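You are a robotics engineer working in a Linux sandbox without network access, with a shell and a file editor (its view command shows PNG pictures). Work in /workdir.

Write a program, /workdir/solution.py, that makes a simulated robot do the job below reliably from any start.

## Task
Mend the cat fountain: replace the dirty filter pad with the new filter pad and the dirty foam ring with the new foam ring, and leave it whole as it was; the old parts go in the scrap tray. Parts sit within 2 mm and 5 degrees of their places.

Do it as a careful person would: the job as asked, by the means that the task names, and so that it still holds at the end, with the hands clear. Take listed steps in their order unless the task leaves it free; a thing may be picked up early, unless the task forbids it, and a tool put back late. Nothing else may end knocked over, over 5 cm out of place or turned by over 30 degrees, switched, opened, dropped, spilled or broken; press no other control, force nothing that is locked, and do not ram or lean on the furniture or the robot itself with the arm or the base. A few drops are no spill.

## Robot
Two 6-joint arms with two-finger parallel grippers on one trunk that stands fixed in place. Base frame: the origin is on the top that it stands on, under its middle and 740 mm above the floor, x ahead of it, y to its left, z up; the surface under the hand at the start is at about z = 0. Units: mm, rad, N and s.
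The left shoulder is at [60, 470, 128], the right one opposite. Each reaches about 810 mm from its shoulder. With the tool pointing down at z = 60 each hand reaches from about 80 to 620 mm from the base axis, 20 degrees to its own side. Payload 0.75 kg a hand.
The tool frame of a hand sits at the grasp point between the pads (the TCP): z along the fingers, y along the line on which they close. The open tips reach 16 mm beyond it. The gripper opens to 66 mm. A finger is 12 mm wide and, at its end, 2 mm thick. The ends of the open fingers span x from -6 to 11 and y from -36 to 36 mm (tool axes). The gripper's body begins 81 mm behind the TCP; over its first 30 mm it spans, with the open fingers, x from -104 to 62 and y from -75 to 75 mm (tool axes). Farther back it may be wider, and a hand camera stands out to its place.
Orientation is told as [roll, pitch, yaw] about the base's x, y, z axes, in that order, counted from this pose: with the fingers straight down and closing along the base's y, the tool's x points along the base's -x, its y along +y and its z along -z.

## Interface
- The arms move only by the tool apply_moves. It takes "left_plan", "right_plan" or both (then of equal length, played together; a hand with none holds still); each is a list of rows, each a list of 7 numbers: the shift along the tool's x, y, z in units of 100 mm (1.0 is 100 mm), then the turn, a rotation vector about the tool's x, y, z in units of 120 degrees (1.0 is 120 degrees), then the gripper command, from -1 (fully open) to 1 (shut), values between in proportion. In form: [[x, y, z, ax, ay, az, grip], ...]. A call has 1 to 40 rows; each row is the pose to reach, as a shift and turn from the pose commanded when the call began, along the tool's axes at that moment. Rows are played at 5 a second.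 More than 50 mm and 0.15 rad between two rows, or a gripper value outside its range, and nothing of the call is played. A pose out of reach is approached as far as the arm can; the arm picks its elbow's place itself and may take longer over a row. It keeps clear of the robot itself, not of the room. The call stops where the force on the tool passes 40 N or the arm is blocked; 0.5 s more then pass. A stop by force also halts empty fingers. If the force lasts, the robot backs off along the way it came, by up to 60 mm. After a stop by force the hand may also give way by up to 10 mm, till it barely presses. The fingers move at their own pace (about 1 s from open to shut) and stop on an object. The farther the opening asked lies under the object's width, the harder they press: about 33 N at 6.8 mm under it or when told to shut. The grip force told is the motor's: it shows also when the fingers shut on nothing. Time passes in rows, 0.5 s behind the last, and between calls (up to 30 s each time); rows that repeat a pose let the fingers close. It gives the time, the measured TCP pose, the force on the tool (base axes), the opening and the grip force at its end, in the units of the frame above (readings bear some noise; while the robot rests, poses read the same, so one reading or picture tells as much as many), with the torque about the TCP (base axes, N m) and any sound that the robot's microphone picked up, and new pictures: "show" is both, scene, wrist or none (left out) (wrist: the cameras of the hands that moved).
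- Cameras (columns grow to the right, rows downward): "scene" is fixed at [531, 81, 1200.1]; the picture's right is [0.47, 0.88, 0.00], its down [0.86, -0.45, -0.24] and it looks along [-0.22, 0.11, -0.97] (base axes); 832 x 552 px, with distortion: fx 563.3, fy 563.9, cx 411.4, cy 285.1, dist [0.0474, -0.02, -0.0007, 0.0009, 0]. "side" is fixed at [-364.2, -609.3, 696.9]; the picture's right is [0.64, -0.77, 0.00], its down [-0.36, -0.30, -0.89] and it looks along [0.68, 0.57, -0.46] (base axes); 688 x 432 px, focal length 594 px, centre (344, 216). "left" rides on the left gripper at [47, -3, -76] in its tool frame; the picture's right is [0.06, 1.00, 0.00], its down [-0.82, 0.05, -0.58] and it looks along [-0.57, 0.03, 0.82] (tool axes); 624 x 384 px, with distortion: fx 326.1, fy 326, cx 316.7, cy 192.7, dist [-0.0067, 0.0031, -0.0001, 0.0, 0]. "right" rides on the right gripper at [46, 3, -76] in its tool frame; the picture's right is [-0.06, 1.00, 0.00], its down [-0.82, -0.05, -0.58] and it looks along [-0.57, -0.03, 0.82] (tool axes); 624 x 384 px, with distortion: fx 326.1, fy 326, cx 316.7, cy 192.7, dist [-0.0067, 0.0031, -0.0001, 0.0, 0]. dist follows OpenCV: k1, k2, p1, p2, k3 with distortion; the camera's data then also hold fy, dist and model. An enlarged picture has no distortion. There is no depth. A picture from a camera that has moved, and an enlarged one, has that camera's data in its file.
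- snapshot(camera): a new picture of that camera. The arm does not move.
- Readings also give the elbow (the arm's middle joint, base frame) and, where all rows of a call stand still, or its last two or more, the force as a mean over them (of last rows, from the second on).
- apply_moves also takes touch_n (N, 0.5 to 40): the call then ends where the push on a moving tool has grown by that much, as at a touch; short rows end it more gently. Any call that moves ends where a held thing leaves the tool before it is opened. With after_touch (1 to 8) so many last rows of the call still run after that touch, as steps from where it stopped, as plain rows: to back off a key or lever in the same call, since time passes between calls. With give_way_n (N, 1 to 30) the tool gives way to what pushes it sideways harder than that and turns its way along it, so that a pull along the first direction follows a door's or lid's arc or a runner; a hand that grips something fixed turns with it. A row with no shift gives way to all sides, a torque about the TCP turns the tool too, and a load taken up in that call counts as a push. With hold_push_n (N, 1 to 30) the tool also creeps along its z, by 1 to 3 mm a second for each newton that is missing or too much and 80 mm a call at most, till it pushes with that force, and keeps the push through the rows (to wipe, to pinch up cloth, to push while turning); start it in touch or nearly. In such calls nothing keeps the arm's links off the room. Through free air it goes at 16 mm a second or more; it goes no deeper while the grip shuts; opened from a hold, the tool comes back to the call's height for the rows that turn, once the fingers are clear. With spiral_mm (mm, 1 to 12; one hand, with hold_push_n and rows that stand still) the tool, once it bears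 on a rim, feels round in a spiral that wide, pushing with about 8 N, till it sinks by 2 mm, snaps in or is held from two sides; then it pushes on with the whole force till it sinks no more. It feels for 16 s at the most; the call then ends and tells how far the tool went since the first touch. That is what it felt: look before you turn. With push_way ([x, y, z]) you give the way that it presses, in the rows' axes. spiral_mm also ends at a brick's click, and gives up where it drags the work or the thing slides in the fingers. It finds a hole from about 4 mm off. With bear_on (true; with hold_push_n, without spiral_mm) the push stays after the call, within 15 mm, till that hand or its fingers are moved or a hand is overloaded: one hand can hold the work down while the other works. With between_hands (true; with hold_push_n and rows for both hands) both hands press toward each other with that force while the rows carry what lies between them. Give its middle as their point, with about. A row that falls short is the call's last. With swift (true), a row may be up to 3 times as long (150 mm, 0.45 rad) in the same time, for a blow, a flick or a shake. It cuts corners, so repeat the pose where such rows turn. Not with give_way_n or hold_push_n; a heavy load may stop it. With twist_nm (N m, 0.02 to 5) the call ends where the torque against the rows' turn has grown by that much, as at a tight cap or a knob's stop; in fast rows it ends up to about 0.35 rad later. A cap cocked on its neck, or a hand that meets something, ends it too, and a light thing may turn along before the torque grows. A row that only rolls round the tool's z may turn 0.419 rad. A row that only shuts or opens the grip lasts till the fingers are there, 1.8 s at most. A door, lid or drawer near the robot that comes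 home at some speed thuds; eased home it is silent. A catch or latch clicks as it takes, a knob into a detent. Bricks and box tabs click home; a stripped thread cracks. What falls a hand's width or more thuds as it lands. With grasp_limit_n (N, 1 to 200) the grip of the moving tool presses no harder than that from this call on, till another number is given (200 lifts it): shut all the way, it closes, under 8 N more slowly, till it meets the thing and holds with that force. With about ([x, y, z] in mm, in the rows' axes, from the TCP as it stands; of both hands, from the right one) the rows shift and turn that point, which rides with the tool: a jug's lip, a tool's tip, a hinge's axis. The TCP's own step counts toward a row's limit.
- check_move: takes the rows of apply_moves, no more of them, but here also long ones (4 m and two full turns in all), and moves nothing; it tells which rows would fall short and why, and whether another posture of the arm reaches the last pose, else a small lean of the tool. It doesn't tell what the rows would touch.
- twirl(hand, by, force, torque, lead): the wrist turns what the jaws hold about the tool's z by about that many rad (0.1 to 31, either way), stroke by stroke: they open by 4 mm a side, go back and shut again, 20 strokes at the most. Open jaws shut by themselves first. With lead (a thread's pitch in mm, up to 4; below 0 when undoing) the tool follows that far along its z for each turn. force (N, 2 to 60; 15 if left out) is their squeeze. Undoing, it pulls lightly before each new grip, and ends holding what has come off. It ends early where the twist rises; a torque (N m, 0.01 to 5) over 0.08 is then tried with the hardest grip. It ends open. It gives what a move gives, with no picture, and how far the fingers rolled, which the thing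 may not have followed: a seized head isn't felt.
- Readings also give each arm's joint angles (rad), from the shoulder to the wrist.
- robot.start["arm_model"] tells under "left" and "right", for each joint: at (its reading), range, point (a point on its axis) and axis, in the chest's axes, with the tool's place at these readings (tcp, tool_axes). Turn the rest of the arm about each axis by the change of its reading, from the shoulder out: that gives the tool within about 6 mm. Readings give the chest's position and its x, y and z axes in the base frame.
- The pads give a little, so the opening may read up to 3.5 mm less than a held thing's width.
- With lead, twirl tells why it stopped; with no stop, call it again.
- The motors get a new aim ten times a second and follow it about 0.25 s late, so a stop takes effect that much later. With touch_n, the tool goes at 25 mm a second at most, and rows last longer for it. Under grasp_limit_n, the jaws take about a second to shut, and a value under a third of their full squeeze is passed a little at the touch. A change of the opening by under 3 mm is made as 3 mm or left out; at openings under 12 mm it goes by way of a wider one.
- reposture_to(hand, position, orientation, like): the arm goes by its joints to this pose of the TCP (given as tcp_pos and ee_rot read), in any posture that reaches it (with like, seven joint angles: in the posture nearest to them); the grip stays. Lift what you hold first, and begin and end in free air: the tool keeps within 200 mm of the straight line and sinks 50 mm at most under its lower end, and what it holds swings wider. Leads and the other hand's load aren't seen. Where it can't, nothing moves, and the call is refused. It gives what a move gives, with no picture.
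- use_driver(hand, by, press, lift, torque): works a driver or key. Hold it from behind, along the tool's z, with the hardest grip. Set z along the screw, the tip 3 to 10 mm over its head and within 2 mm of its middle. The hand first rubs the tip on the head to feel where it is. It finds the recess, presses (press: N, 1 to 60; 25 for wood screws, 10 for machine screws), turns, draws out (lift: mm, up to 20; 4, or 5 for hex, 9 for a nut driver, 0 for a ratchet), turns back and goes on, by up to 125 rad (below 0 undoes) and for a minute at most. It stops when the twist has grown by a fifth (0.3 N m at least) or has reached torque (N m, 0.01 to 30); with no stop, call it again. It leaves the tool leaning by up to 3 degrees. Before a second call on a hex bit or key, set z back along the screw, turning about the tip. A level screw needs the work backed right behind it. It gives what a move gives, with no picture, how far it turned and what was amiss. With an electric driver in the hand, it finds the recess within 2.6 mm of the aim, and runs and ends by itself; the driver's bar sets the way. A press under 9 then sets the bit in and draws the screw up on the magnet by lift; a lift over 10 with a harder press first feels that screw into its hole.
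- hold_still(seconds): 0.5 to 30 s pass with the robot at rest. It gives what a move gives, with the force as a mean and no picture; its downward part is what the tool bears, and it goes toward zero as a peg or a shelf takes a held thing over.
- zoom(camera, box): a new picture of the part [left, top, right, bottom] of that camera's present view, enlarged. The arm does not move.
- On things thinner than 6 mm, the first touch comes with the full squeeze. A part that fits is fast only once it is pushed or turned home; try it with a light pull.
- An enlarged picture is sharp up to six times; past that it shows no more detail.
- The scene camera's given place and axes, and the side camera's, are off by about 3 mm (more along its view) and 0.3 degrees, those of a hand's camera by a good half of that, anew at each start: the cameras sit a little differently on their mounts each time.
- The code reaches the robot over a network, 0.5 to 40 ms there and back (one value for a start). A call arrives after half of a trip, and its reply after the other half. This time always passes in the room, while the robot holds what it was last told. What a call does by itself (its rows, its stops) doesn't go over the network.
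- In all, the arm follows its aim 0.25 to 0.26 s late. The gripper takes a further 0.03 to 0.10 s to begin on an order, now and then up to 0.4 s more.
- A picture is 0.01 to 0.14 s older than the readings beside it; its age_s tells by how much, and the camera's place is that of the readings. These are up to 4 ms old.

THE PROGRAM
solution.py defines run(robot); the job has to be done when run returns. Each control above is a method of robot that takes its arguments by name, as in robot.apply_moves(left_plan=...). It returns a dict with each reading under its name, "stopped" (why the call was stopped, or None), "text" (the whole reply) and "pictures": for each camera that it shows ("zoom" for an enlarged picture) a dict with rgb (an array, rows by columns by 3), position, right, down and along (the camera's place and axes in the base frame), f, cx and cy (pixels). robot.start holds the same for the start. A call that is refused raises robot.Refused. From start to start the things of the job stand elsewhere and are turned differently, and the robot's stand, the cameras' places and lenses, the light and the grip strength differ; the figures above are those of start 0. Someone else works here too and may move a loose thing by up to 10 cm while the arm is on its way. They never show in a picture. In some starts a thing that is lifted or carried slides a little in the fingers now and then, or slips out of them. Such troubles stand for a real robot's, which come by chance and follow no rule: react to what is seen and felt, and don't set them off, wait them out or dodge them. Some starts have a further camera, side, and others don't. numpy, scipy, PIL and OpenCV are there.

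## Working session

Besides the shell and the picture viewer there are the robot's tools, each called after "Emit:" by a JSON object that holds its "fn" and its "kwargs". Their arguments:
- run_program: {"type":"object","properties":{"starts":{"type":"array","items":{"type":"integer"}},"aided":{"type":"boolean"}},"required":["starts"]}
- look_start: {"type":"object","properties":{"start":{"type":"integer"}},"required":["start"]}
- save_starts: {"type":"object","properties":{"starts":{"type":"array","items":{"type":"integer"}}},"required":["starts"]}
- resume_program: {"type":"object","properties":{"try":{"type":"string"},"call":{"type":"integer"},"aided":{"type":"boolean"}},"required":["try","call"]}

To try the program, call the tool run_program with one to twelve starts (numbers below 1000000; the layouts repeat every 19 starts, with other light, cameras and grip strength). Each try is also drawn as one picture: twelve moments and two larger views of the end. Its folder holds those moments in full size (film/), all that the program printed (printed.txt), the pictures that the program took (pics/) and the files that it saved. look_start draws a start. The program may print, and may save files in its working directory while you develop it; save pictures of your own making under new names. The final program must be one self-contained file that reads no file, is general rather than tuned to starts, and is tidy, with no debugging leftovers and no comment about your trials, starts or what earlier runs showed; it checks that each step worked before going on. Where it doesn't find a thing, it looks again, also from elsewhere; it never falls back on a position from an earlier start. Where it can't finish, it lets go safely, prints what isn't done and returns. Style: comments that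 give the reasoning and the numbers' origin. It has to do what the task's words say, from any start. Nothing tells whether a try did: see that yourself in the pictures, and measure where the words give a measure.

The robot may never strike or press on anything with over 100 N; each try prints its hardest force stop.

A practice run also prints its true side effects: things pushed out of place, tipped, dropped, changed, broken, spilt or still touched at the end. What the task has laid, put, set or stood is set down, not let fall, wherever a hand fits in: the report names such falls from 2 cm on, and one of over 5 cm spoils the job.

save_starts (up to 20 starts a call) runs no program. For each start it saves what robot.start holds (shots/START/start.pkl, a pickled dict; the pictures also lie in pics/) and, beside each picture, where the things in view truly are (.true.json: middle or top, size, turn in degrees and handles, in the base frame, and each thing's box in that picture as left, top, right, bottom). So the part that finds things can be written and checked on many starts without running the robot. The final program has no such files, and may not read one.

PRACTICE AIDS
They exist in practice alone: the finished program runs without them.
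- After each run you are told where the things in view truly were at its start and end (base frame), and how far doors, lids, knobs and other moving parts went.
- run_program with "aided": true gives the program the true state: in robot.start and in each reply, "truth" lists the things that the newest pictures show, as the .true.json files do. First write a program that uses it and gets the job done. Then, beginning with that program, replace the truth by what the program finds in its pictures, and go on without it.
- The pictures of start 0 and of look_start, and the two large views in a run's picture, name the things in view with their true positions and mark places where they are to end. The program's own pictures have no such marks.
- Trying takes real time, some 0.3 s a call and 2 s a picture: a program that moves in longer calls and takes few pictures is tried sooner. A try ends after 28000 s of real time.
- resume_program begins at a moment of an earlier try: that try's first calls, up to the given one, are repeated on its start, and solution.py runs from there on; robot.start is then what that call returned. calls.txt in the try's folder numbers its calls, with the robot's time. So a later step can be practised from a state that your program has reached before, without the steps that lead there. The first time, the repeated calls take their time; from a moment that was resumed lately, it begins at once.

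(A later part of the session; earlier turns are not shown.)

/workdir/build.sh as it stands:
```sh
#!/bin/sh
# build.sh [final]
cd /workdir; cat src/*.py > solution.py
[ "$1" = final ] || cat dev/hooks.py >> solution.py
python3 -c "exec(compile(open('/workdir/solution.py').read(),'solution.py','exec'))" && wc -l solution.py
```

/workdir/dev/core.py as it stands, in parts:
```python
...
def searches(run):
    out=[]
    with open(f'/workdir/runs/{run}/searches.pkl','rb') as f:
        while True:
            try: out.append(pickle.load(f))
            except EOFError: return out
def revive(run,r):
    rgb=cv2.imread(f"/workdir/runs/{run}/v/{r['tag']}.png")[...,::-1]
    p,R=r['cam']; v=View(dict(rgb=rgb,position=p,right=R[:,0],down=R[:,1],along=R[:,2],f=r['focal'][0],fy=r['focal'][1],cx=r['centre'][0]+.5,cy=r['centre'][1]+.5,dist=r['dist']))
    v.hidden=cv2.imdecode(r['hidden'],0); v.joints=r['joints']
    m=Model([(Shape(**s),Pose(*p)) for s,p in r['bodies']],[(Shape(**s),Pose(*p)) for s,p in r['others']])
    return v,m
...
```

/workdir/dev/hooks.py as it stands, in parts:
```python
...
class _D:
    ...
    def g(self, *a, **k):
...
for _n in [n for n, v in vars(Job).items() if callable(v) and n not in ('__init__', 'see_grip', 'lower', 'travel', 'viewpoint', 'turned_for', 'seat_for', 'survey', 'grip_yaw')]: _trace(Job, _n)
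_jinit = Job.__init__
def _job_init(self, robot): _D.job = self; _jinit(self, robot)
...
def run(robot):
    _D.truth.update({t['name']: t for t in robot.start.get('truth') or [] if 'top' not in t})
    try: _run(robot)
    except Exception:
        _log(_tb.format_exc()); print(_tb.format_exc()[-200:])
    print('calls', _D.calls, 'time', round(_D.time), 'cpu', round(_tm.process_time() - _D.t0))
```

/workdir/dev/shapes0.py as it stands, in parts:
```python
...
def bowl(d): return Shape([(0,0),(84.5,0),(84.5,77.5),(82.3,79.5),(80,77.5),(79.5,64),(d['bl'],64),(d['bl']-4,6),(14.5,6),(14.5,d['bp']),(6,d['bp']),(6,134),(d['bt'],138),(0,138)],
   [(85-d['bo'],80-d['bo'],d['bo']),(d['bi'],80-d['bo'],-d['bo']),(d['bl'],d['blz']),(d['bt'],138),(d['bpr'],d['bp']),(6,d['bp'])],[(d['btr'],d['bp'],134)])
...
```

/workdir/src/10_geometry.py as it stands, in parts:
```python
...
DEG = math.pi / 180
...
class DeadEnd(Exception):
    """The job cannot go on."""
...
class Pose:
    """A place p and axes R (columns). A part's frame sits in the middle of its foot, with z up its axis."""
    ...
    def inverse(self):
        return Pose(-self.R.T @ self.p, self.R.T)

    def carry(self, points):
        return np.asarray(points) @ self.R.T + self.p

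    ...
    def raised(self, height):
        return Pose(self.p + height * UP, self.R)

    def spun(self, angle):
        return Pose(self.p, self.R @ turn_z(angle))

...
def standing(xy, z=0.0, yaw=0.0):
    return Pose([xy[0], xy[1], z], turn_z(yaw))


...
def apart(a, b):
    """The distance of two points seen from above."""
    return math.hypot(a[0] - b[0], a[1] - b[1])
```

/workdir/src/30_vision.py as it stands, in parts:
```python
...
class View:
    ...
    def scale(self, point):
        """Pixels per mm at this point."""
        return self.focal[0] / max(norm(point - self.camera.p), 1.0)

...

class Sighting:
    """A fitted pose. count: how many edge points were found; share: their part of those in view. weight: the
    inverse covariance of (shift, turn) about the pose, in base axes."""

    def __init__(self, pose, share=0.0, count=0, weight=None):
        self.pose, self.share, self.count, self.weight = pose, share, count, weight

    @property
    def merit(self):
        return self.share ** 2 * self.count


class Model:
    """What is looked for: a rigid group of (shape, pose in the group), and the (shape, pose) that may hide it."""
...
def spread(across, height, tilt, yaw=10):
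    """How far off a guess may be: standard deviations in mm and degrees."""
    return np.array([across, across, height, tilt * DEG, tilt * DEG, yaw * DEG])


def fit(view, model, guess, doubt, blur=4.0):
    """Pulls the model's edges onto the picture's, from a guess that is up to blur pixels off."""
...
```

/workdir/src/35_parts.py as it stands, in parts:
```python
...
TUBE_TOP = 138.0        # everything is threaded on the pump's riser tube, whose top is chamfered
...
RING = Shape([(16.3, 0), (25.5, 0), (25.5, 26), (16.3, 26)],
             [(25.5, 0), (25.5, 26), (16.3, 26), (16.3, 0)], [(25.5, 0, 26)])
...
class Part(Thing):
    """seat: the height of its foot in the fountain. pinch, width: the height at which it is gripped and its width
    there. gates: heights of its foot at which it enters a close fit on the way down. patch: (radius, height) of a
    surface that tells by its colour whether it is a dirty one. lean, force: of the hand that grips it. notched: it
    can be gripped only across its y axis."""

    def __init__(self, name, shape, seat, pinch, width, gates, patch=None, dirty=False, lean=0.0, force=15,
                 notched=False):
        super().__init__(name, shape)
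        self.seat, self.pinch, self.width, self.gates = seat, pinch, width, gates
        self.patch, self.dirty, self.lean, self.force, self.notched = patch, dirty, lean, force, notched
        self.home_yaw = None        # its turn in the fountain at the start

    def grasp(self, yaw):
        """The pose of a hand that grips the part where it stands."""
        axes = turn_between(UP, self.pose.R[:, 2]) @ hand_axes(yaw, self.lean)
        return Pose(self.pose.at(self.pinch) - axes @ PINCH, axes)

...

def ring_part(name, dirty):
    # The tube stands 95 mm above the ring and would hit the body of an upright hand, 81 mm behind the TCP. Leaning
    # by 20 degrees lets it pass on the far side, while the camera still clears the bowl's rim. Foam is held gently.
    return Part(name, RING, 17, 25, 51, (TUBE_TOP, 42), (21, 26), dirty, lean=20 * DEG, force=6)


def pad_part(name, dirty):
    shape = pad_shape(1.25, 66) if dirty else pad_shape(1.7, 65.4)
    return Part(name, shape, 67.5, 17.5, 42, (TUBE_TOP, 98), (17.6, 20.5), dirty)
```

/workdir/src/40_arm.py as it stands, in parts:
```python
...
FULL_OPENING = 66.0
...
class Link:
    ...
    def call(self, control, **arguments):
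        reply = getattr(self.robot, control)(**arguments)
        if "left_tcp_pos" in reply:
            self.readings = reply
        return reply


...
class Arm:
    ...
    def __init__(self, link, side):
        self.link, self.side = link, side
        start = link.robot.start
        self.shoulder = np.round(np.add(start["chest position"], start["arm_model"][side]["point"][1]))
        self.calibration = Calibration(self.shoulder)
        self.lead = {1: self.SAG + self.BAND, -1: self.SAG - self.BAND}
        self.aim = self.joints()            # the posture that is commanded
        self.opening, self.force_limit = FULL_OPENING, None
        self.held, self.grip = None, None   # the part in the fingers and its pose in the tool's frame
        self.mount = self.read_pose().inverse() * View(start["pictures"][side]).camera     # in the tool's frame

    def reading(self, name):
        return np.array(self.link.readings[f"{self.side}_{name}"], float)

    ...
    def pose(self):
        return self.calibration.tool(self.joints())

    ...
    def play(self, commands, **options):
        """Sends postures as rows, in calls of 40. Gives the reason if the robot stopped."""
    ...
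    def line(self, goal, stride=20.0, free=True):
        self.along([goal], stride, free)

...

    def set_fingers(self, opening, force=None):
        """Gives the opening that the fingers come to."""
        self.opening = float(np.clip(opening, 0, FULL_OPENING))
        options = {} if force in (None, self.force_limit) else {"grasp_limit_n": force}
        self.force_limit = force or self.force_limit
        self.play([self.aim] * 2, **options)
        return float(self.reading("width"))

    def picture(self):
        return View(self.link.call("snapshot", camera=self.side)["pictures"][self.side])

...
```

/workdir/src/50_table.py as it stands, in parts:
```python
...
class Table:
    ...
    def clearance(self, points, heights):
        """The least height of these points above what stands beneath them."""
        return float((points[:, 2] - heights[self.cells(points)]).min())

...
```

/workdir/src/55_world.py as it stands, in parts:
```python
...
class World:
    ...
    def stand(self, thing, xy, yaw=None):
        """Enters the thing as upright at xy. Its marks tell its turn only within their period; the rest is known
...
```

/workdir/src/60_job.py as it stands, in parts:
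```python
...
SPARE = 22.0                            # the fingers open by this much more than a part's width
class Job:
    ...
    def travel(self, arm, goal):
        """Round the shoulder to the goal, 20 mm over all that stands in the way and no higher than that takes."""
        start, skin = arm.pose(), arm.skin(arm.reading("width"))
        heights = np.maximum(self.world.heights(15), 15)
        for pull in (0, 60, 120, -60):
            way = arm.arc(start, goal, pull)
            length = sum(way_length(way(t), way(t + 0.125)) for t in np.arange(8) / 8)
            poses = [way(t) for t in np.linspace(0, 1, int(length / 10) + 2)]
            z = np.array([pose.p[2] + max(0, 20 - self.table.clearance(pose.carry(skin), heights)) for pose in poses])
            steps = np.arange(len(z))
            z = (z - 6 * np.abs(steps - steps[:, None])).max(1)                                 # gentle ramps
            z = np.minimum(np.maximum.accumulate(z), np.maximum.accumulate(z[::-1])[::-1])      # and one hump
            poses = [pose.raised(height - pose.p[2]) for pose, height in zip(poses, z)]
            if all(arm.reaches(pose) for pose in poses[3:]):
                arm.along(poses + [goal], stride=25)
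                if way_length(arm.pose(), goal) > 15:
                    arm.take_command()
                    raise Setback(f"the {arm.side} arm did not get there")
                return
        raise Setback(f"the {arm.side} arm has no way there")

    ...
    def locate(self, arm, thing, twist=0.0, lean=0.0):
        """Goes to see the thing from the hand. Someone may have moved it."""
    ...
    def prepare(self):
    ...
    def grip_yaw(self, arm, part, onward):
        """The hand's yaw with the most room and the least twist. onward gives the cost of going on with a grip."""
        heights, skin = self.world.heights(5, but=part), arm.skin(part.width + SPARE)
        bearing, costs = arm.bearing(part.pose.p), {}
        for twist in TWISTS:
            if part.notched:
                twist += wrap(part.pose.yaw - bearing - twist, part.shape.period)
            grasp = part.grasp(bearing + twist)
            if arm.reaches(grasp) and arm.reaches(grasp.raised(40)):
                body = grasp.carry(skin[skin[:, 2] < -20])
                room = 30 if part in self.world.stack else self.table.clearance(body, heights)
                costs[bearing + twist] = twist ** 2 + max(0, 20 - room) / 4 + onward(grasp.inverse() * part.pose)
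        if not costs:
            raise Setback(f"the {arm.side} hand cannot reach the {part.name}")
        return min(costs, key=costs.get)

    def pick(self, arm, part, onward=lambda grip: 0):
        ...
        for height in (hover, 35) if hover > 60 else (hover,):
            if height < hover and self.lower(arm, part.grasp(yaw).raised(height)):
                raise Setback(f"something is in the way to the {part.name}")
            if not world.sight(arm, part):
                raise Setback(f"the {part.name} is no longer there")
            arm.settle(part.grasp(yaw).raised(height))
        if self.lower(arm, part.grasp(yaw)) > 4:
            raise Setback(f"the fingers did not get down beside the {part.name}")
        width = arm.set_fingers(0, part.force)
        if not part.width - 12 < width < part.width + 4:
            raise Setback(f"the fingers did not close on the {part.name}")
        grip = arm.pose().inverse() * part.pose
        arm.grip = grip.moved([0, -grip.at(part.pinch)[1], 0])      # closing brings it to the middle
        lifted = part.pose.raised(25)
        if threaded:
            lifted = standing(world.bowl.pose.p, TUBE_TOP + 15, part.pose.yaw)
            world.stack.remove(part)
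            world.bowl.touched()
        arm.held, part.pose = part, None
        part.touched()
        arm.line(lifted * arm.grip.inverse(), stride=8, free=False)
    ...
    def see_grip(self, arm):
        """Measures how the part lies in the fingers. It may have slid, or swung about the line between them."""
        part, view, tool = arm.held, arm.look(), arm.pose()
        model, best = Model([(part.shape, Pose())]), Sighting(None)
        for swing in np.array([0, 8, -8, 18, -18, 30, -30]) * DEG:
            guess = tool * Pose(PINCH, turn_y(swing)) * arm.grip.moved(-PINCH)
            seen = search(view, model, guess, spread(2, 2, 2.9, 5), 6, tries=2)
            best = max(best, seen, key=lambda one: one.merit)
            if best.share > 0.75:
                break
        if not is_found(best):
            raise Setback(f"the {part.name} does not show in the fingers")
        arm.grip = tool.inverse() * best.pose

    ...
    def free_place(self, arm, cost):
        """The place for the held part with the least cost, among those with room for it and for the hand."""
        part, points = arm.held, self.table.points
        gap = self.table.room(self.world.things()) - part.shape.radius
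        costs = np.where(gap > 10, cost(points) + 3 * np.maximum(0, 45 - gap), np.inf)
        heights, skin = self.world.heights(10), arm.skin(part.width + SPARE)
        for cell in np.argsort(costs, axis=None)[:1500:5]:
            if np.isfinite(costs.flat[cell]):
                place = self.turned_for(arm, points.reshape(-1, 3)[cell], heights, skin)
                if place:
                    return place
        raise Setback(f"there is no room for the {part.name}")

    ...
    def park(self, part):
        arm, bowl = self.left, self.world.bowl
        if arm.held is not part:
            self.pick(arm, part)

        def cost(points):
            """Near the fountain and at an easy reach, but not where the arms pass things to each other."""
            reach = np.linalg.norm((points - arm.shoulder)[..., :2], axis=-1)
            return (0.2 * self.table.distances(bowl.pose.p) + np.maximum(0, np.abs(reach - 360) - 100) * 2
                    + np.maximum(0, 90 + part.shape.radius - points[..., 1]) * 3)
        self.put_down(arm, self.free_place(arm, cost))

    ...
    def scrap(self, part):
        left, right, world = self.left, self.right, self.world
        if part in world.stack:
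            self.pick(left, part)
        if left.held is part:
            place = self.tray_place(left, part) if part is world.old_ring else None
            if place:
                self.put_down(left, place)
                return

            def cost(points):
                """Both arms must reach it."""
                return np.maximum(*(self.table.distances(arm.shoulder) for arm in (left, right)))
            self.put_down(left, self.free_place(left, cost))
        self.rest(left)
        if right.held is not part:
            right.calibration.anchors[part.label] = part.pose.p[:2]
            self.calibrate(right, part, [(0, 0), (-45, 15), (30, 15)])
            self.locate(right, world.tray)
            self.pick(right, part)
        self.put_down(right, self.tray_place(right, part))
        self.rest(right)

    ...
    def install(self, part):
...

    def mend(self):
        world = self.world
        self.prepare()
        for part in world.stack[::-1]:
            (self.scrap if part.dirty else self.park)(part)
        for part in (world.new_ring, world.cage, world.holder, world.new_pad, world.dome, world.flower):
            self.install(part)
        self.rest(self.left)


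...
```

```bash
cd /workdir && python3 - <<'E'
p='/workdir/src/30_vision.py'; s=open(p).read()
s=s.replace('''class Sighting:
''','''class Squeezed(Shape):
    """A soft body, pressed along its y axis to this part of its width."""

    def __init__(self, shape, part):
        super().__init__(shape.outline, shape.circles, shape.walls)
        self.scale = np.array([1, part, 1])

    def edges(self, eye):
        points, tangents = super().edges(eye / self.scale)
        return points * self.scale, tangents * self.scale

    def hides(self, points, eye):
        return super().hides(points / self.scale, eye / self.scale)


class Sighting:
''',1)
open(p,'w').write(s)
E
python3 - <<'E'
exec(open('/workdir/dev/core.py').read())
run='013_start1'; S=searches(run)
for t,w in(('v083',49.8),('v084',48.6),('v086',48.3),('v085',47.1),('v087',43.3),('v088',42.6)):
    r=[r for r in S if r['tag']==t][0]; v,m=revive(run,r); g=Pose(*r['guess']); g=standing(g.p,g.p[2],-44*DEG)
    out=[]
    for kx in(1,1.03,1.06):
      for wy in np.arange(42,52,0.5):
        sh=Squeezed(RING,wy/51); sh.scale[0]=kx
        s=fit(v,Model([(sh,Pose())]),g,spread(1,1,1,2),blur=3); out.append((round(s.share,2),kx,wy))
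    print(t,w,sorted(out)[::-1][:4])
E
```

```text
v083 49.8 [(0.93, 1.03, np.float64(51.5)), (0.91, 1, np.float64(51.0)), (0.9, 1, np.float64(50.5)), (0.89, 1, np.float64(51.5))]
v084 48.6 [(0.92, 1, np.float64(50.0)), (0.92, 1, np.float64(49.5)), (0.91, 1.03, np.float64(51.0)), (0.91, 1.03, np.float64(50.5))]
v086 48.3 [(0.94, 1.03, np.float64(50.5)), (0.93, 1.03, np.float64(51.0)), (0.92, 1, np.float64(49.5)), (0.91, 1.03, np.float64(50.0))]
v085 47.1 [(0.93, 1.03, np.float64(49.0)), (0.93, 1, np.float64(47.5)), (0.92, 1, np.float64(48.0)), (0.91, 1.03, np.float64(48.5))]
v087 43.3 [(0.94, 1.03, np.float64(45.5)), (0.92, 1, np.float64(44.5)), (0.91, 1.03, np.float64(46.0)), (0.91, 1, np.float64(45.0))]
v088 42.6 [(0.94, 1.03, np.float64(44.5)), (0.94, 1, np.float64(44.0)), (0.93, 1.03, np.float64(45.0)), (0.93, 1, np.float64(44.5))]
```

```bash
cd /workdir && python3 - <<'E'
p='/workdir/src/35_parts.py'; s=open(p).read()
a=s.index('def ring_part'); b=s.index('def pad_part')
s=s[:a]+'''def ring_part(name, dirty):
    # The tube stands 95 mm above the ring and would hit the body of an upright hand, 81 mm behind the TCP. Leaning by
    # 26 degrees lets it pass on the far side while the camera clears the bowl's rim, down to 5 mm below this pinch.
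    # New foam gives way at under 1 N, and has to stay round enough for the pump's neck: it is pressed in by 2 mm only.
    return Part(name, RING, 17, 23, 51, (TUBE_TOP, 42), (21, 26), dirty, lean=26 * DEG, shut=0 if dirty else 48)


'''+s[b:]
s=s.replace("lean, force: of the hand that grips it. notched: it\n    can be gripped only across its y axis.","lean: of the hand that grips it. shut: the opening\n    that the fingers are sent to. notched: it is gripped across its y axis.")
s=s.replace("lean=0.0, force=15,","lean=0.0, shut=0,").replace("self.lean, self.force, self.notched = patch, dirty, lean, force, notched","self.lean, self.shut, self.notched = patch, dirty, lean, shut, notched")
open(p,'w').write(s)
p='/workdir/src/40_arm.py'; s=open(p).read()
s=s.replace("self.opening, self.force_limit = FULL_OPENING, None","self.opening = FULL_OPENING")
a=s.index('    def set_fingers'); b=s.index('    def picture')
s=s[:a]+'''    def set_fingers(self, opening):
        """Gives the opening that the fingers come to. 15 N hold the steel dome well and spare the plastic parts."""
        self.opening = float(np.clip(opening, 0, FULL_OPENING))
        self.play([self.aim] * 2, grasp_limit_n=15)
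        return float(self.reading("width"))

'''+s[b:]
open(p,'w').write(s)
p='/workdir/src/60_job.py'; s=open(p).read()
s=s.replace("arm.set_fingers(0, part.force)","arm.set_fingers(part.shut)").replace("part.width - 12 < width","part.width - 6 < width")
s=s.replace('''        grip = arm.pose().inverse() * part.pose
''','''        if part.shape is RING:
            part.pose = part.pose.spun(yaw - part.pose.yaw)         # so that it is squeezed along its y axis
        grip = arm.pose().inverse() * part.pose
''')
s=s.replace('''        model, best = Model([(part.shape, Pose())]), Sighting(None)
''','''        shape = part.shape
        if shape is RING:
            shape = Squeezed(RING, min(1, (arm.reading("width") + 1.2) / part.width))       # the pads give by 1.2 mm
        model, best = Model([(shape, Pose())]), Sighting(None)
''')
open(p,'w').write(s)
E
./build.sh
```

```text
1598 solution.py
```

Emit:
{"fn": "run_program", "kwargs": {"starts": [1], "aided": true}}

```text
start 1: the program ran to its end; ended at 469 s after 271 calls; force stops 0; side effects: none; picture: runs/014_start1/film.png
truly, at the start (base frame, mm): cat fountain bowl middle [246.0, 139.0, 69.0], turned -74.0 degrees; foam ring middle [229.0, 302.0, 13.0], turned -84.0 degrees; filter pad middle [264.0, 505.0, 11.0], turned 73.0 degrees; steel dome middle [246.0, 139.0, 98.0], turned -74.0 degrees; flower spout middle [246.0, 139.0, 139.0], turned -74.0 degrees; scrap tray top [440.0, -120.0, 4.0], turned -90.0 degrees; leaflet middle [576.0, 281.0, 133.0], turned -96.0 degrees
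truly, at the end (base frame, mm): cat fountain bowl middle [246.0, 139.0, 69.0], turned -74.0 degrees; foam ring middle [247.0, 139.0, 30.0], turned -99.0 degrees; pump cage middle [25.0, 131.0, 25.0], turned -39.0 degrees; filter holder middle [433.0, 600.0, 17.0], turned 6.0 degrees; filter pad middle [264.0, 505.0, 11.0], turned 73.0 degrees; steel dome middle [368.0, 340.0, 24.0], turned -37.0 degrees; flower spout middle [102.0, 190.0, 17.0], turned 160.0 degrees; dirty filter pad middle [446.0, -163.0, 15.0], turned -130.0 degrees; dirty foam ring middle [443.0, -60.0, 17.0], turned -68.0 degrees; scrap tray top [440.0, -120.0, 4.0], turned -90.0 degrees
 ~~~~~~~~~~~^^^^^^^^^^^^^^^^^^^^^^^^^^^^^^^^^^^^
  File "solution.py", line 1202, in travel
    raise Setback(f"the {arm.side} arm has no way there")
<run_path>.Setback: the left arm has no way there

calls 271 time 469 cpu 19
```

```bash
cd /workdir && grep -h -E "TRUTH" runs/014_start1/log.txt | sed 's/  */ /g' | cut -c1-140 | head; dev/lg 014 243 272 "add True|File|~~|\^\^" | head -50
```

```text
243 STOPPED stopped in row 2 (left hand): the held thing left the tool; the commanded pose is now the measured one
243 set_fingers (48,) -> 47.5 gf0.4
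244 along <H[231.64 301.91 56.66] lean26.1 yaw-45> off[1.47 -1.17 2.56] [-0.32 -0.49 0.11] F[2.5 -1.6 -8.9] w47.5
244 see_grip left
245 search v068 [<[234.05 299.93 27.48] tilt0.7 yaw-44.1> share0.89 n140] d [0.33 -0.27 -0.08]
245 = grip pinch[0.57 0.02 0.23] axis[-25.1 -0.15 -51.51] true[231. 301. 41.] foot27.0 tilt1 yaw-84.0
246 along <H[250.07 138.58 181.74] lean26.0 yaw-60> off[2.03 -0.29 2.63] [-0.32 -0.56 0.32] F[0.5 0.8 2.9] w47.5
246 see_grip left
247 search v069 [<[252.92 137.32 152.59] tilt0.7 yaw-59.1> share0.93 n146] d [0.09 -0.07 -0.05]
247 = grip pinch[0.53 0.05 0.31] axis[-25.02 -0.19 -51.54] true[248. 139. 166.] foot153.0 tilt1 yaw-100.0
248 along <H[250.02 138.62 181.8] lean25.9 yaw-60> off[0.59 1.09 -0.04] [0.31 -0.22 0.11] F[-0.4 1.8 1.5] w47.5
249 along <H[250.02 138.62 181.8] lean25.9 yaw-60> off[0.28 0.27 -1.04] [0.31 -0.22 0.11] F[2.4 -1. 4.3] w47.5
250 along <H[250.02 138.62 181.8] lean25.9 yaw-60> off[-0.03 -0.51 -0.17] [0.09 -0.06 -0.42] F[-0.8 -1.1 -5.9] w47.5
250 lower left <H[250.02 138.62 46.8] lean25.9 yaw-60> (123.00,27)
251 along <H[250.02 138.62 171.8] lean25.9 yaw-60> off[1.12 0.33 1.05] [0.16 -0.3 0.08] F[0.7 -0.1 4.7] w47.5
252 along <H[250.02 138.62 167.8] lean25.9 yaw-60> off[0.48 0.31 0.24] [0.02 -0.08 0.17] F[-1. -1.4 5.3] w47.5
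253 along <H[250.02 138.62 163.8] lean25.9 yaw-60> off[0.36 -0.12 0.74] [-0.08 -0.14 0.15] F[0.7 -0.4 4.6] w47.5
254 along <H[250.02 138.62 148.8] lean25.9 yaw-60> off[-0.16 0.39 0.63] [0.01 -0.06 -0.01] F[-0.1 -0.6 5.4] w47.5
255 along <H[250.02 138.62 133.8] lean25.9 yaw-60> off[0.62 -0.4 0.72] [-0.09 -0.1 -0.06] F[0.8 -0.5 4.9] w47.5
256 along <H[250.02 138.62 118.8] lean25.9 yaw-60> off[0.39 -0.4 0.82] [-0.16 -0.11 0.] F[0.5 -0.5 4.8] w47.5
257 along <H[250.02 138.62 103.8] lean25.9 yaw-60> off[0.46 0. 0.8] [-0.17 -0.09 -0.04] F[-0.8 -0.6 4.8] w47.5
258 along <H[250.02 138.62 88.8] lean25.9 yaw-60> off[1.54 0.29 1.21] [-0. -0.26 0.32] F[1.4 0.3 4.9] w47.5
259 along <H[250.02 138.62 75.8] lean25.9 yaw-60> off[1.4 -0.02 0.91] [-0.06 -0.38 0.33] F[0.5 -0.5 5.1] w47.5
260 along <H[250.02 138.62 71.8] lean25.9 yaw-60> off[1.17 0.15 1.] [0.03 -0.32 0.32] F[-0.7 -1.4 4.8] w47.5
261 along <H[250.02 138.62 67.8] lean25.9 yaw-60> off[1.32 -0.18 1.] [-0.12 -0.28 0.37] F[0.4 -0.7 5.5] w47.5
262 along <H[250.02 138.62 52.8] lean25.9 yaw-60> off[0.87 -0.68 0.57] [-0.1 -0.1 0.28] F[0.7 -1.2 5.3] w47.5
263 along <H[250.02 138.62 48.8] lean25.9 yaw-60> off[1.02 -1.01 1.17] [-0.2 -0.15 0.21] F[-0.5 -1. 6.3] w49.8
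264 along <H[250.02 138.62 46.8] lean25.9 yaw-60> off[1.31 -1.32 2.47] [-0.25 -0.18 0.21] F[-0.8 0.1 7.3] w49.8
264 = 0.00
264 let_go left <[250.49 137.85 17.] tilt0.0 yaw-59.5> 126.00
265 set_fingers (73.0,) -> 65.7 gf0.1
266 along <H[251.94 138.1 174.98] lean26.1 yaw-60> off[-0.1 -1.15 -1.42] [0. -0.01 -0.11] F[0.9 -1.6 -7.3] w65.7
266 locate left new foam ring
267 along <H[230.39 181.53 196.64] lean0.0 yaw-60> off[-0.54 -0.65 0.36] [-0.36 -0.16 0.08] F[-5.8 6.9 -4.7] w65.7
268 sight left new foam ring 20 v070
268 search v070 [<[250.56 138.12 16.55] tilt0.1 yaw-58.4> share0.85 n552] d [0.07 0.27 -0.45]
268 = True <[250.44 138.44 17.] tilt0.0 yaw-59.5> true[247. 139. 30.] foot17.0 tilt0 yaw-99.0
268 install pump cage
268 pick left pump cage .
268 locate left pump cage
269 along <H[35.56 151.57 97.16] lean0.0 yaw-95> off[3.04 -0.72 -0.2] [0.23 -0.27 0.43] F[1.2 9. 0.5] w65.7
270 sight left pump cage 20 v071
270 search v071 [<[29.31 129.74 -0.35] tilt0.2 yaw38.4> share0.89 n218] d [0.05 0.23 -0.35]
270 = True <[29.23 129.49 0.] tilt0.0 yaw35.0> true[25. 131. 25.] foot0.0 tilt0 yaw-39.0
271 set_fingers (46.0,) -> 46.0 gf0.1
271 !! pick Setback the left arm has no way there
271 !! install Setback the left arm has no way there
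271 !! mend Setback the left arm has no way there
271 Traceback (most recent call last):
```

```bash
cd /workdir && python3 - <<'E'
p='/workdir/src/60_job.py'; s=open(p).read()
s=s.replace('''        heights = np.maximum(self.world.heights(15), 15)
        for pull in (0, 60, 120, -60):
            way =''','''        for margin, pull in itertools.product((15, 5), (0, 60, 120, -60)):
            heights = np.maximum(self.world.heights(margin), 15)
            way =''')
s=s.replace('''        heights, skin = self.world.heights(5, but=part), arm.skin(part.width + SPARE)
        bearing''','''        maps, skin = [self.world.heights(margin, but=part) for margin in (5, 20)], arm.skin(part.width + SPARE)
        bearing''')
s=s.replace('''                room = 30 if part in self.world.stack else self.table.clearance(body, heights)
                costs[bearing + twist] = twist ** 2 + max(0, 20 - room) / 4 + onward(grasp.inverse() * part.pose)
''','''                rooms = [self.table.clearance(body, heights) for heights in maps if part not in self.world.stack]
                crowding = sum(weight * np.clip(1 - room / 15, 0, 1) for weight, room in zip((30, 2), rooms))
                costs[bearing + twist] = twist ** 2 + crowding + onward(grasp.inverse() * part.pose)
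''')
s=s.replace("heights, skin = self.world.heights(10), arm.skin(part.width + SPARE)\n        for cell","heights, skin = self.world.heights(20), arm.skin(part.width + SPARE)\n        for cell")
s=s.replace('''    def mend(self):
        world = self.world
        self.prepare()
        for part in world.stack[::-1]:
            (self.scrap if part.dirty else self.park)(part)
        for part in (world.new_ring, world.cage, world.holder, world.new_pad, world.dome, world.flower):
            self.install(part)
''','''    # ------------------------------------------------------------ when something goes wrong

    def rise(self, arm):
        """Straight up, until the hand and what it holds are over all that is near."""
        skin, heights, pose = arm.skin(arm.reading("width")), self.world.heights(5), arm.pose()
        height = min(10 - self.table.clearance(pose.carry(skin), heights), 160)
        if height > 0:
            arm.line(pose.raised(height), stride=8, free=False)

    def recover(self):
        world = self.world
        for arm in (self.left, self.right):
            part = arm.held
            if part and arm.reading("width") < part.width - 6:
                guess = arm.pose() * arm.grip
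                arm.held, part.pose = None, guess
                if apart(guess.p, world.bowl.pose.p) < 15:
                    world.stack.append(part)
                world.stand(part, guess.p)
            if not arm.held and arm.opening < 45:
                arm.set_fingers(FULL_OPENING)
            self.rise(arm)

    def insist(self, step, *arguments):
        for _ in range(4):
            try:
                return step(*arguments)
            except Setback as setback:
                reason = setback
                self.recover()
        raise DeadEnd(reason)

    def mend(self):
        world = self.world
        self.prepare()
        for part in world.stack[::-1]:
            self.insist(self.scrap if part.dirty else self.park, part)
        for part in (world.new_ring, world.cage, world.holder, world.new_pad, world.dome, world.flower):
            self.insist(self.install, part)
''')
s=s.replace('''        if arm.held is not part:
            self.pick(arm, part, lambda''','''        if part in world.stack:
            return self.locate(arm, part)
        if arm.held is not part:
            self.pick(arm, part, lambda''')
open(p,'w').write(s)
p='/workdir/dev/hooks.py'; s=open(p).read()
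s=s.replace("_jinit = Job.__init__","""_recover = Job.recover
def _rec(self):
    _D.rec = getattr(_D, 'rec', 0) + 1
    if _D.rec < 6:
        for cam in ('scene', 'left'):
            r = self.link.call('snapshot', camera=cam); cv2.imwrite(f'rec{_D.rec}_{cam}.png', r['pictures'][cam]['rgb'][..., ::-1])
    return _recover(self)
Job.recover = _rec
_jinit = Job.__init__""")
s=s.replace("print(_tb.format_exc()[-200:])","print(_tb.format_exc().splitlines()[-1][-120:])")
open(p,'w').write(s)
E
cat > dev/ev <<'E'
#!/bin/sh
# ev run : the events of each start
for d in /workdir/runs/$1*; do echo "== $(basename $d) $(tail -1 $d/printed.txt)"; awk '/!!/{ if (last==$1) next; last=$1 } /TRUTH|STOPPED|SOUND|!!|add False/' $d/log.txt | sed -E 's/^ *([0-9]+) +[0-9.]+ +[0-9]+s/\1/; s/  */ /g; s/\[ /[/g; s/ \]/]/g; s/; the commanded pose.*//' | cut -c1-${3:-140} | head -${2:-12}; done
E
chmod +x dev/ev; ./build.sh
```

```text
1641 solution.py
```

Emit:
{"fn": "run_program", "kwargs": {"starts": [1,0,2,3,4,5], "aided": true}}

```text
start 1: the program ran to its end; ended at 754 s after 444 calls; force stops 0; side effects: none; picture: runs/015_start1/film.png
truly, at the start (base frame, mm): cat fountain bowl middle [246.0, 139.0, 69.0], turned -74.0 degrees; foam ring middle [229.0, 302.0, 13.0], turned -84.0 degrees; filter pad middle [264.0, 505.0, 11.0], turned 73.0 degrees; steel dome middle [246.0, 139.0, 98.0], turned -74.0 degrees; flower spout middle [246.0, 139.0, 139.0], turned -74.0 degrees; scrap tray top [440.0, -120.0, 4.0], turned -90.0 degrees; leaflet middle [576.0, 281.0, 133.0], turned -96.0 degrees
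truly, at the end (base frame, mm): cat fountain bowl middle [247.0, 139.0, 69.0], turned -74.0 degrees; foam ring middle [247.0, 139.0, 30.0], turned -101.0 degrees; filter pad middle [247.0, 138.0, 78.0], turned -14.0 degrees; steel dome middle [247.0, 138.0, 98.0], turned -74.0 degrees; flower spout middle [247.0, 138.0, 139.0], turned -74.0 degrees; dirty filter pad middle [447.0, -163.0, 15.0], turned -130.0 degrees; dirty foam ring middle [444.0, -61.0, 17.0], turned -68.0 degrees; scrap tray top [440.0, -120.0, 4.0], turned -90.0 degrees
calls 444 time 754 cpu 24

start 0: the program ran to its end; ended at 744 s after 451 calls; force stops 0; side effects: none; picture: runs/015_start0/film.png
truly, at the start (base frame, mm): cat fountain bowl middle [204.0, 158.0, 69.0], turned -117.0 degrees; foam ring middle [455.0, 346.0, 13.0], turned -88.0 degrees; filter pad middle [358.0, 530.0, 11.0], turned -107.0 degrees; steel dome middle [204.0, 158.0, 98.0], turned -117.0 degrees; flower spout middle [204.0, 158.0, 139.0], turned -117.0 degrees; scrap tray top [440.0, -120.0, 4.0], turned -90.0 degrees; leaflet middle [604.0, 230.0, 133.0], turned -90.0 degrees
truly, at the end (base frame, mm): cat fountain bowl middle [204.0, 158.0, 69.0], turned -117.0 degrees; foam ring middle [204.0, 159.0, 30.0], turned -146.0 degrees; filter pad middle [203.0, 157.0, 78.0], turned -177.0 degrees; steel dome middle [205.0, 158.0, 98.0], turned -117.0 degrees; flower spout middle [205.0, 158.0, 139.0], turned -117.0 degrees; dirty filter pad middle [437.0, -156.0, 15.0], turned -167.0 degrees; dirty foam ring middle [442.0, -50.0, 17.0], turned -103.0 degrees; scrap tray top [440.0, -120.0, 4.0], turned -90.0 degrees
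calls 451 time 744 cpu 26

start 2: the program ran to its end; ended at 269 s after 166 calls; force stops 0; side effects: cf filter old is still touched; picture: runs/015_start2/film.png
truly, at the start (base frame, mm): cat fountain bowl middle [187.0, 117.0, 69.0], turned -122.0 degrees; foam ring middle [359.0, 326.0, 13.0], turned -87.0 degrees; filter pad middle [286.0, 514.0, 11.0], turned -10.0 degrees; steel dome middle [187.0, 117.0, 98.0], turned -122.0 degrees; flower spout middle [187.0, 117.0, 139.0], turned -122.0 degrees; scrap tray top [440.0, -120.0, 4.0], turned -90.0 degrees; leaflet middle [589.0, 256.0, 133.0], turned -92.0 degrees
truly, at the end (base frame, mm): cat fountain bowl middle [187.0, 117.0, 69.0], turned -122.0 degrees; foam ring middle [359.0, 326.0, 13.0], turned -87.0 degrees; filter holder middle [186.0, 117.0, 81.0], turned -122.0 degrees; filter pad middle [286.0, 514.0, 11.0], turned -10.0 degrees; steel dome middle [389.0, 131.0, 24.0], turned -94.0 degrees; flower spout middle [51.0, 189.0, 17.0], turned 149.0 degrees; dirty filter pad middle [440.0, -157.0, 15.0], turned -173.0 degrees; scrap tray top [440.0, -120.0, 4.0], turned -90.0 degrees; scrap tray middle [440.0, -120.0, 15.0], turned -90.0 degrees; leaflet middle [589.0, 256.0, 133.0], turned -92.0 degrees
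<run_path>.DeadEnd: something is in the way of the dirty filter pad
calls 166 time 269 cpu 20

start 3: the program ran to its end; ended at 468 s after 285 calls; force stops 0; side effects: none; picture: runs/015_start3/film.png
truly, at the start (base frame, mm): cat fountain bowl middle [329.0, 155.0, 69.0], turned -123.0 degrees; foam ring middle [228.0, 360.0, 13.0], turned -32.0 degrees; filter pad middle [340.0, 510.0, 11.0], turned 77.0 degrees; steel dome middle [329.0, 155.0, 98.0], turned -123.0 degrees; flower spout middle [329.0, 155.0, 139.0], turned -123.0 degrees; scrap tray top [440.0, -120.0, 4.0], turned -90.0 degrees; leaflet middle [604.0, 230.0, 133.0], turned -90.0 degrees
truly, at the end (base frame, mm): cat fountain bowl middle [329.0, 155.0, 69.0], turned -123.0 degrees; foam ring middle [233.0, 454.0, 13.0], turned -38.0 degrees; pump cage middle [201.0, 252.0, 25.0], turned -130.0 degrees; filter holder middle [401.0, 338.0, 17.0], turned -95.0 degrees; filter pad middle [340.0, 510.0, 11.0], turned 77.0 degrees; steel dome middle [25.0, 192.0, 24.0], turned -170.0 degrees; flower spout middle [176.0, 158.0, 17.0], turned 111.0 degrees; dirty filter pad middle [442.0, -157.0, 15.0], turned 170.0 degrees; dirty foam ring middle [443.0, -63.0, 17.0], turned -129.0 degrees; scrap tray top [440.0, -120.0, 4.0], turned -90.0 degrees; leaflet middle [604.0, 230.0, 133.0], turned -90.0 degrees
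<run_path>.DeadEnd: the left arm did not get there
calls 285 time 468 cpu 19

start 4: the program ran to its end; ended at 742 s after 449 calls; force stops 0; side effects: none; picture: runs/015_start4/film.png
truly, at the start (base frame, mm): cat fountain bowl middle [168.0, 213.0, 69.0], turned -168.0 degrees; foam ring middle [321.0, 214.0, 13.0], turned 96.0 degrees; filter pad middle [283.0, 446.0, 11.0], turned -91.0 degrees; steel dome middle [168.0, 213.0, 98.0], turned -168.0 degrees; flower spout middle [168.0, 213.0, 139.0], turned -168.0 degrees; scrap tray top [390.0, -120.0, 4.0], turned -90.0 degrees; leaflet middle [554.0, 230.0, 133.0], turned -90.0 degrees
truly, at the end (base frame, mm): cat fountain bowl middle [169.0, 214.0, 69.0], turned -168.0 degrees; foam ring middle [169.0, 214.0, 30.0], turned 161.0 degrees; filter pad middle [170.0, 212.0, 78.0], turned -168.0 degrees; steel dome middle [169.0, 213.0, 98.0], turned 179.0 degrees; flower spout middle [169.0, 213.0, 139.0], turned -169.0 degrees; dirty filter pad middle [390.0, -158.0, 15.0], turned 147.0 degrees; dirty foam ring middle [388.0, -63.0, 17.0], turned -159.0 degrees; scrap tray top [390.0, -120.0, 4.0], turned -90.0 degrees
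calls 449 time 742 cpu 30

start 5: the program ran to its end; ended at 724 s after 447 calls; force stops 0; side effects: none; picture: runs/015_start5/film.png
truly, at the start (base frame, mm): cat fountain bowl middle [249.0, 202.0, 69.0], turned -130.0 degrees; foam ring middle [427.0, 264.0, 13.0], turned -77.0 degrees; filter pad middle [362.0, 538.0, 11.0], turned -56.0 degrees; steel dome middle [249.0, 202.0, 98.0], turned -130.0 degrees; flower spout middle [249.0, 202.0, 139.0], turned -130.0 degrees; scrap tray top [440.0, -120.0, 4.0], turned -90.0 degrees; leaflet middle [597.0, 242.0, 133.0], turned -92.0 degrees
truly, at the end (base frame, mm): cat fountain bowl middle [250.0, 202.0, 69.0], turned -130.0 degrees; foam ring middle [250.0, 202.0, 30.0], turned -66.0 degrees; filter pad middle [251.0, 201.0, 78.0], turned -130.0 degrees; steel dome middle [251.0, 202.0, 98.0], turned -130.0 degrees; flower spout middle [250.0, 202.0, 139.0], turned -130.0 degrees; dirty filter pad middle [446.0, -163.0, 15.0], turned 168.0 degrees; dirty foam ring middle [441.0, -68.0, 17.0], turned -130.0 degrees; scrap tray top [440.0, -120.0, 4.0], turned -90.0 degrees
calls 447 time 724 cpu 29
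```

```bash
cd /workdir; dev/ev 015 14
```

```text
== 015_start0 calls 451 time 744 cpu 26
241 STOPPED stopped in row 2 (left hand): the held thing left the tool
279 TRUTH pump cage [438. 246. 25.] -83.0 -> [439. 248. 25.] -83.0 tilt 0
317 TRUTH filter holder [231. 674. 17.] -2.0 -> [233. 672. 17.] -2.0 tilt 0
353 TRUTH filter pad [358. 530. 11.] -107.0 -> [358. 528. 11.] -107.0 tilt 0
356 STOPPED stopped in row 7 (left hand): the held thing left the tool
356 !! along Setback the left arm was stopped: stopped in row 7 (left hand): the held thing left the tool
363 add False [<[369.03 475.15 5.44] tilt3.9 yaw4.2> share0.95 n522] label34 cost80 n41 placeNone
363 add False [<[369.03 475.15 5.44] tilt3.9 yaw4.2> share0.95 n522] label35 cost80 n41 placeNone
366 add False [<[369.26 475.27 5.52] tilt4.2 yaw4.1> share0.91 n345] label36 cost80 n41 placeNone
366 add False [<[369.26 475.27 5.52] tilt4.2 yaw4.1> share0.91 n345] label37 cost80 n41 placeNone
372 TRUTH filter pad [371. 480. 15.] -115.0 -> [371. 478. 16.] -115.0 tilt 4
== 015_start1 calls 444 time 754 cpu 24
144 add False [<[450.16 -169.49 8.03] tilt0.8 yaw-71.6> share0.99 n358] label20 cost10 n6 placeNone
144 add False [<[450.16 -169.49 8.03] tilt0.8 yaw-71.6> share0.99 n358] label21 cost10 n6 placeNone
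250 STOPPED stopped in row 2 (left hand): the held thing left the tool
== 015_start2 calls 166 time 269 cpu 20
118 TRUTH steel dome [378. 186. 24.] -94.0 -> [389. 131. 24.] -94.0 tilt 0
123 add False [<[160.86 -87.1 8.39] tilt3.9 yaw-8.7> share0.89 n485] label19 cost3 n1 place[154.94 -87.63]
123 add False [<[160.86 -87.1 8.39] tilt3.9 yaw-8.7> share0.89 n485] label20 cost3 n1 placeNone
125 add False [<[147.32 -92.88 3.51] tilt2.3 yaw-7.4> share0.91 n499] label21 cost3 n1 placeNone
125 add False [<[147.32 -92.88 3.51] tilt2.3 yaw-7.4> share0.91 n499] label22 cost3 n1 placeNone
129 add False [<[154.13 -91.02 6.39] tilt2.3 yaw-9.3> share0.95 n517] label23 cost7 n2 placeNone
129 add False [<[154.13 -91.02 6.39] tilt2.3 yaw-9.3> share0.95 n517] label24 cost7 n2 placeNone
132 add False [<[157.05 -88.68 9.53] tilt2.4 yaw-9.3> share0.97 n368] label25 cost7 n2 placeNone
132 add False [<[157.05 -88.68 9.53] tilt2.4 yaw-9.3> share0.97 n368] label26 cost7 n2 placeNone
146 !! put_down Setback something is in the way of the dirty filter pad
152 !! put_down Setback something is in the way of the dirty filter pad
158 !! put_down Setback something is in the way of the dirty filter pad
164 !! put_down Setback something is in the way of the dirty filter pad
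166 !! insist DeadEnd something is in the way of the dirty filter pad
== 015_start3 calls 285 time 468 cpu 19
144 add False [<[443.83 -162.36 8.45] tilt0.8 yaw-71.9> share0.94 n339] label20 cost16 n6 placeNone
144 add False [<[443.83 -162.36 8.45] tilt0.8 yaw-71.9> share0.94 n339] label21 cost16 n6 placeNone
249 TRUTH foam ring [228. 360. 13.] -32.0 -> [233. 454. 13.] -38.0 tilt 0
251 !! pick Setback the fingers did not get down beside the new foam ring
266 !! pick Setback the fingers did not get down beside the new foam ring
279 !! pick Setback the fingers did not get down beside the new foam ring
283 !! locate Setback the left arm did not get there
285 !! insist DeadEnd the left arm did not get there
== 015_start4 calls 449 time 742 cpu 30
249 STOPPED stopped in row 1 (left hand): the held thing left the tool
249 !! along Setback the left arm was stopped: stopped in row 1 (left hand): the held thing left the tool
325 TRUTH filter holder [279. 643. 17.] -62.0 -> [280. 641. 17.] -62.0 tilt 0
398 TRUTH leaflet [555. 230. 133.] -91.0 -> [558. 226. 133.] -91.0 tilt 0
== 015_start5 calls 447 time 724 cpu 29
49 !! see_grip Setback the flower spout does not show in the fingers
140 add False [<[449.4 -164.9 8.58] tilt0.8 yaw-73.0> share0.95 n353] label20 cost21 n6 placeNone
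140 add False [<[449.4 -164.9 8.58] tilt0.8 yaw-73.0> share0.95 n353] label21 cost21 n6 placeNone
245 STOPPED stopped in row 2 (left hand): the held thing left the tool
347 TRUTH filter pad [362. 538. 11.] -56.0 -> [274. 534. 11.] -55.0 tilt 0
348 !! pick Setback the new filter pad is no longer there
```

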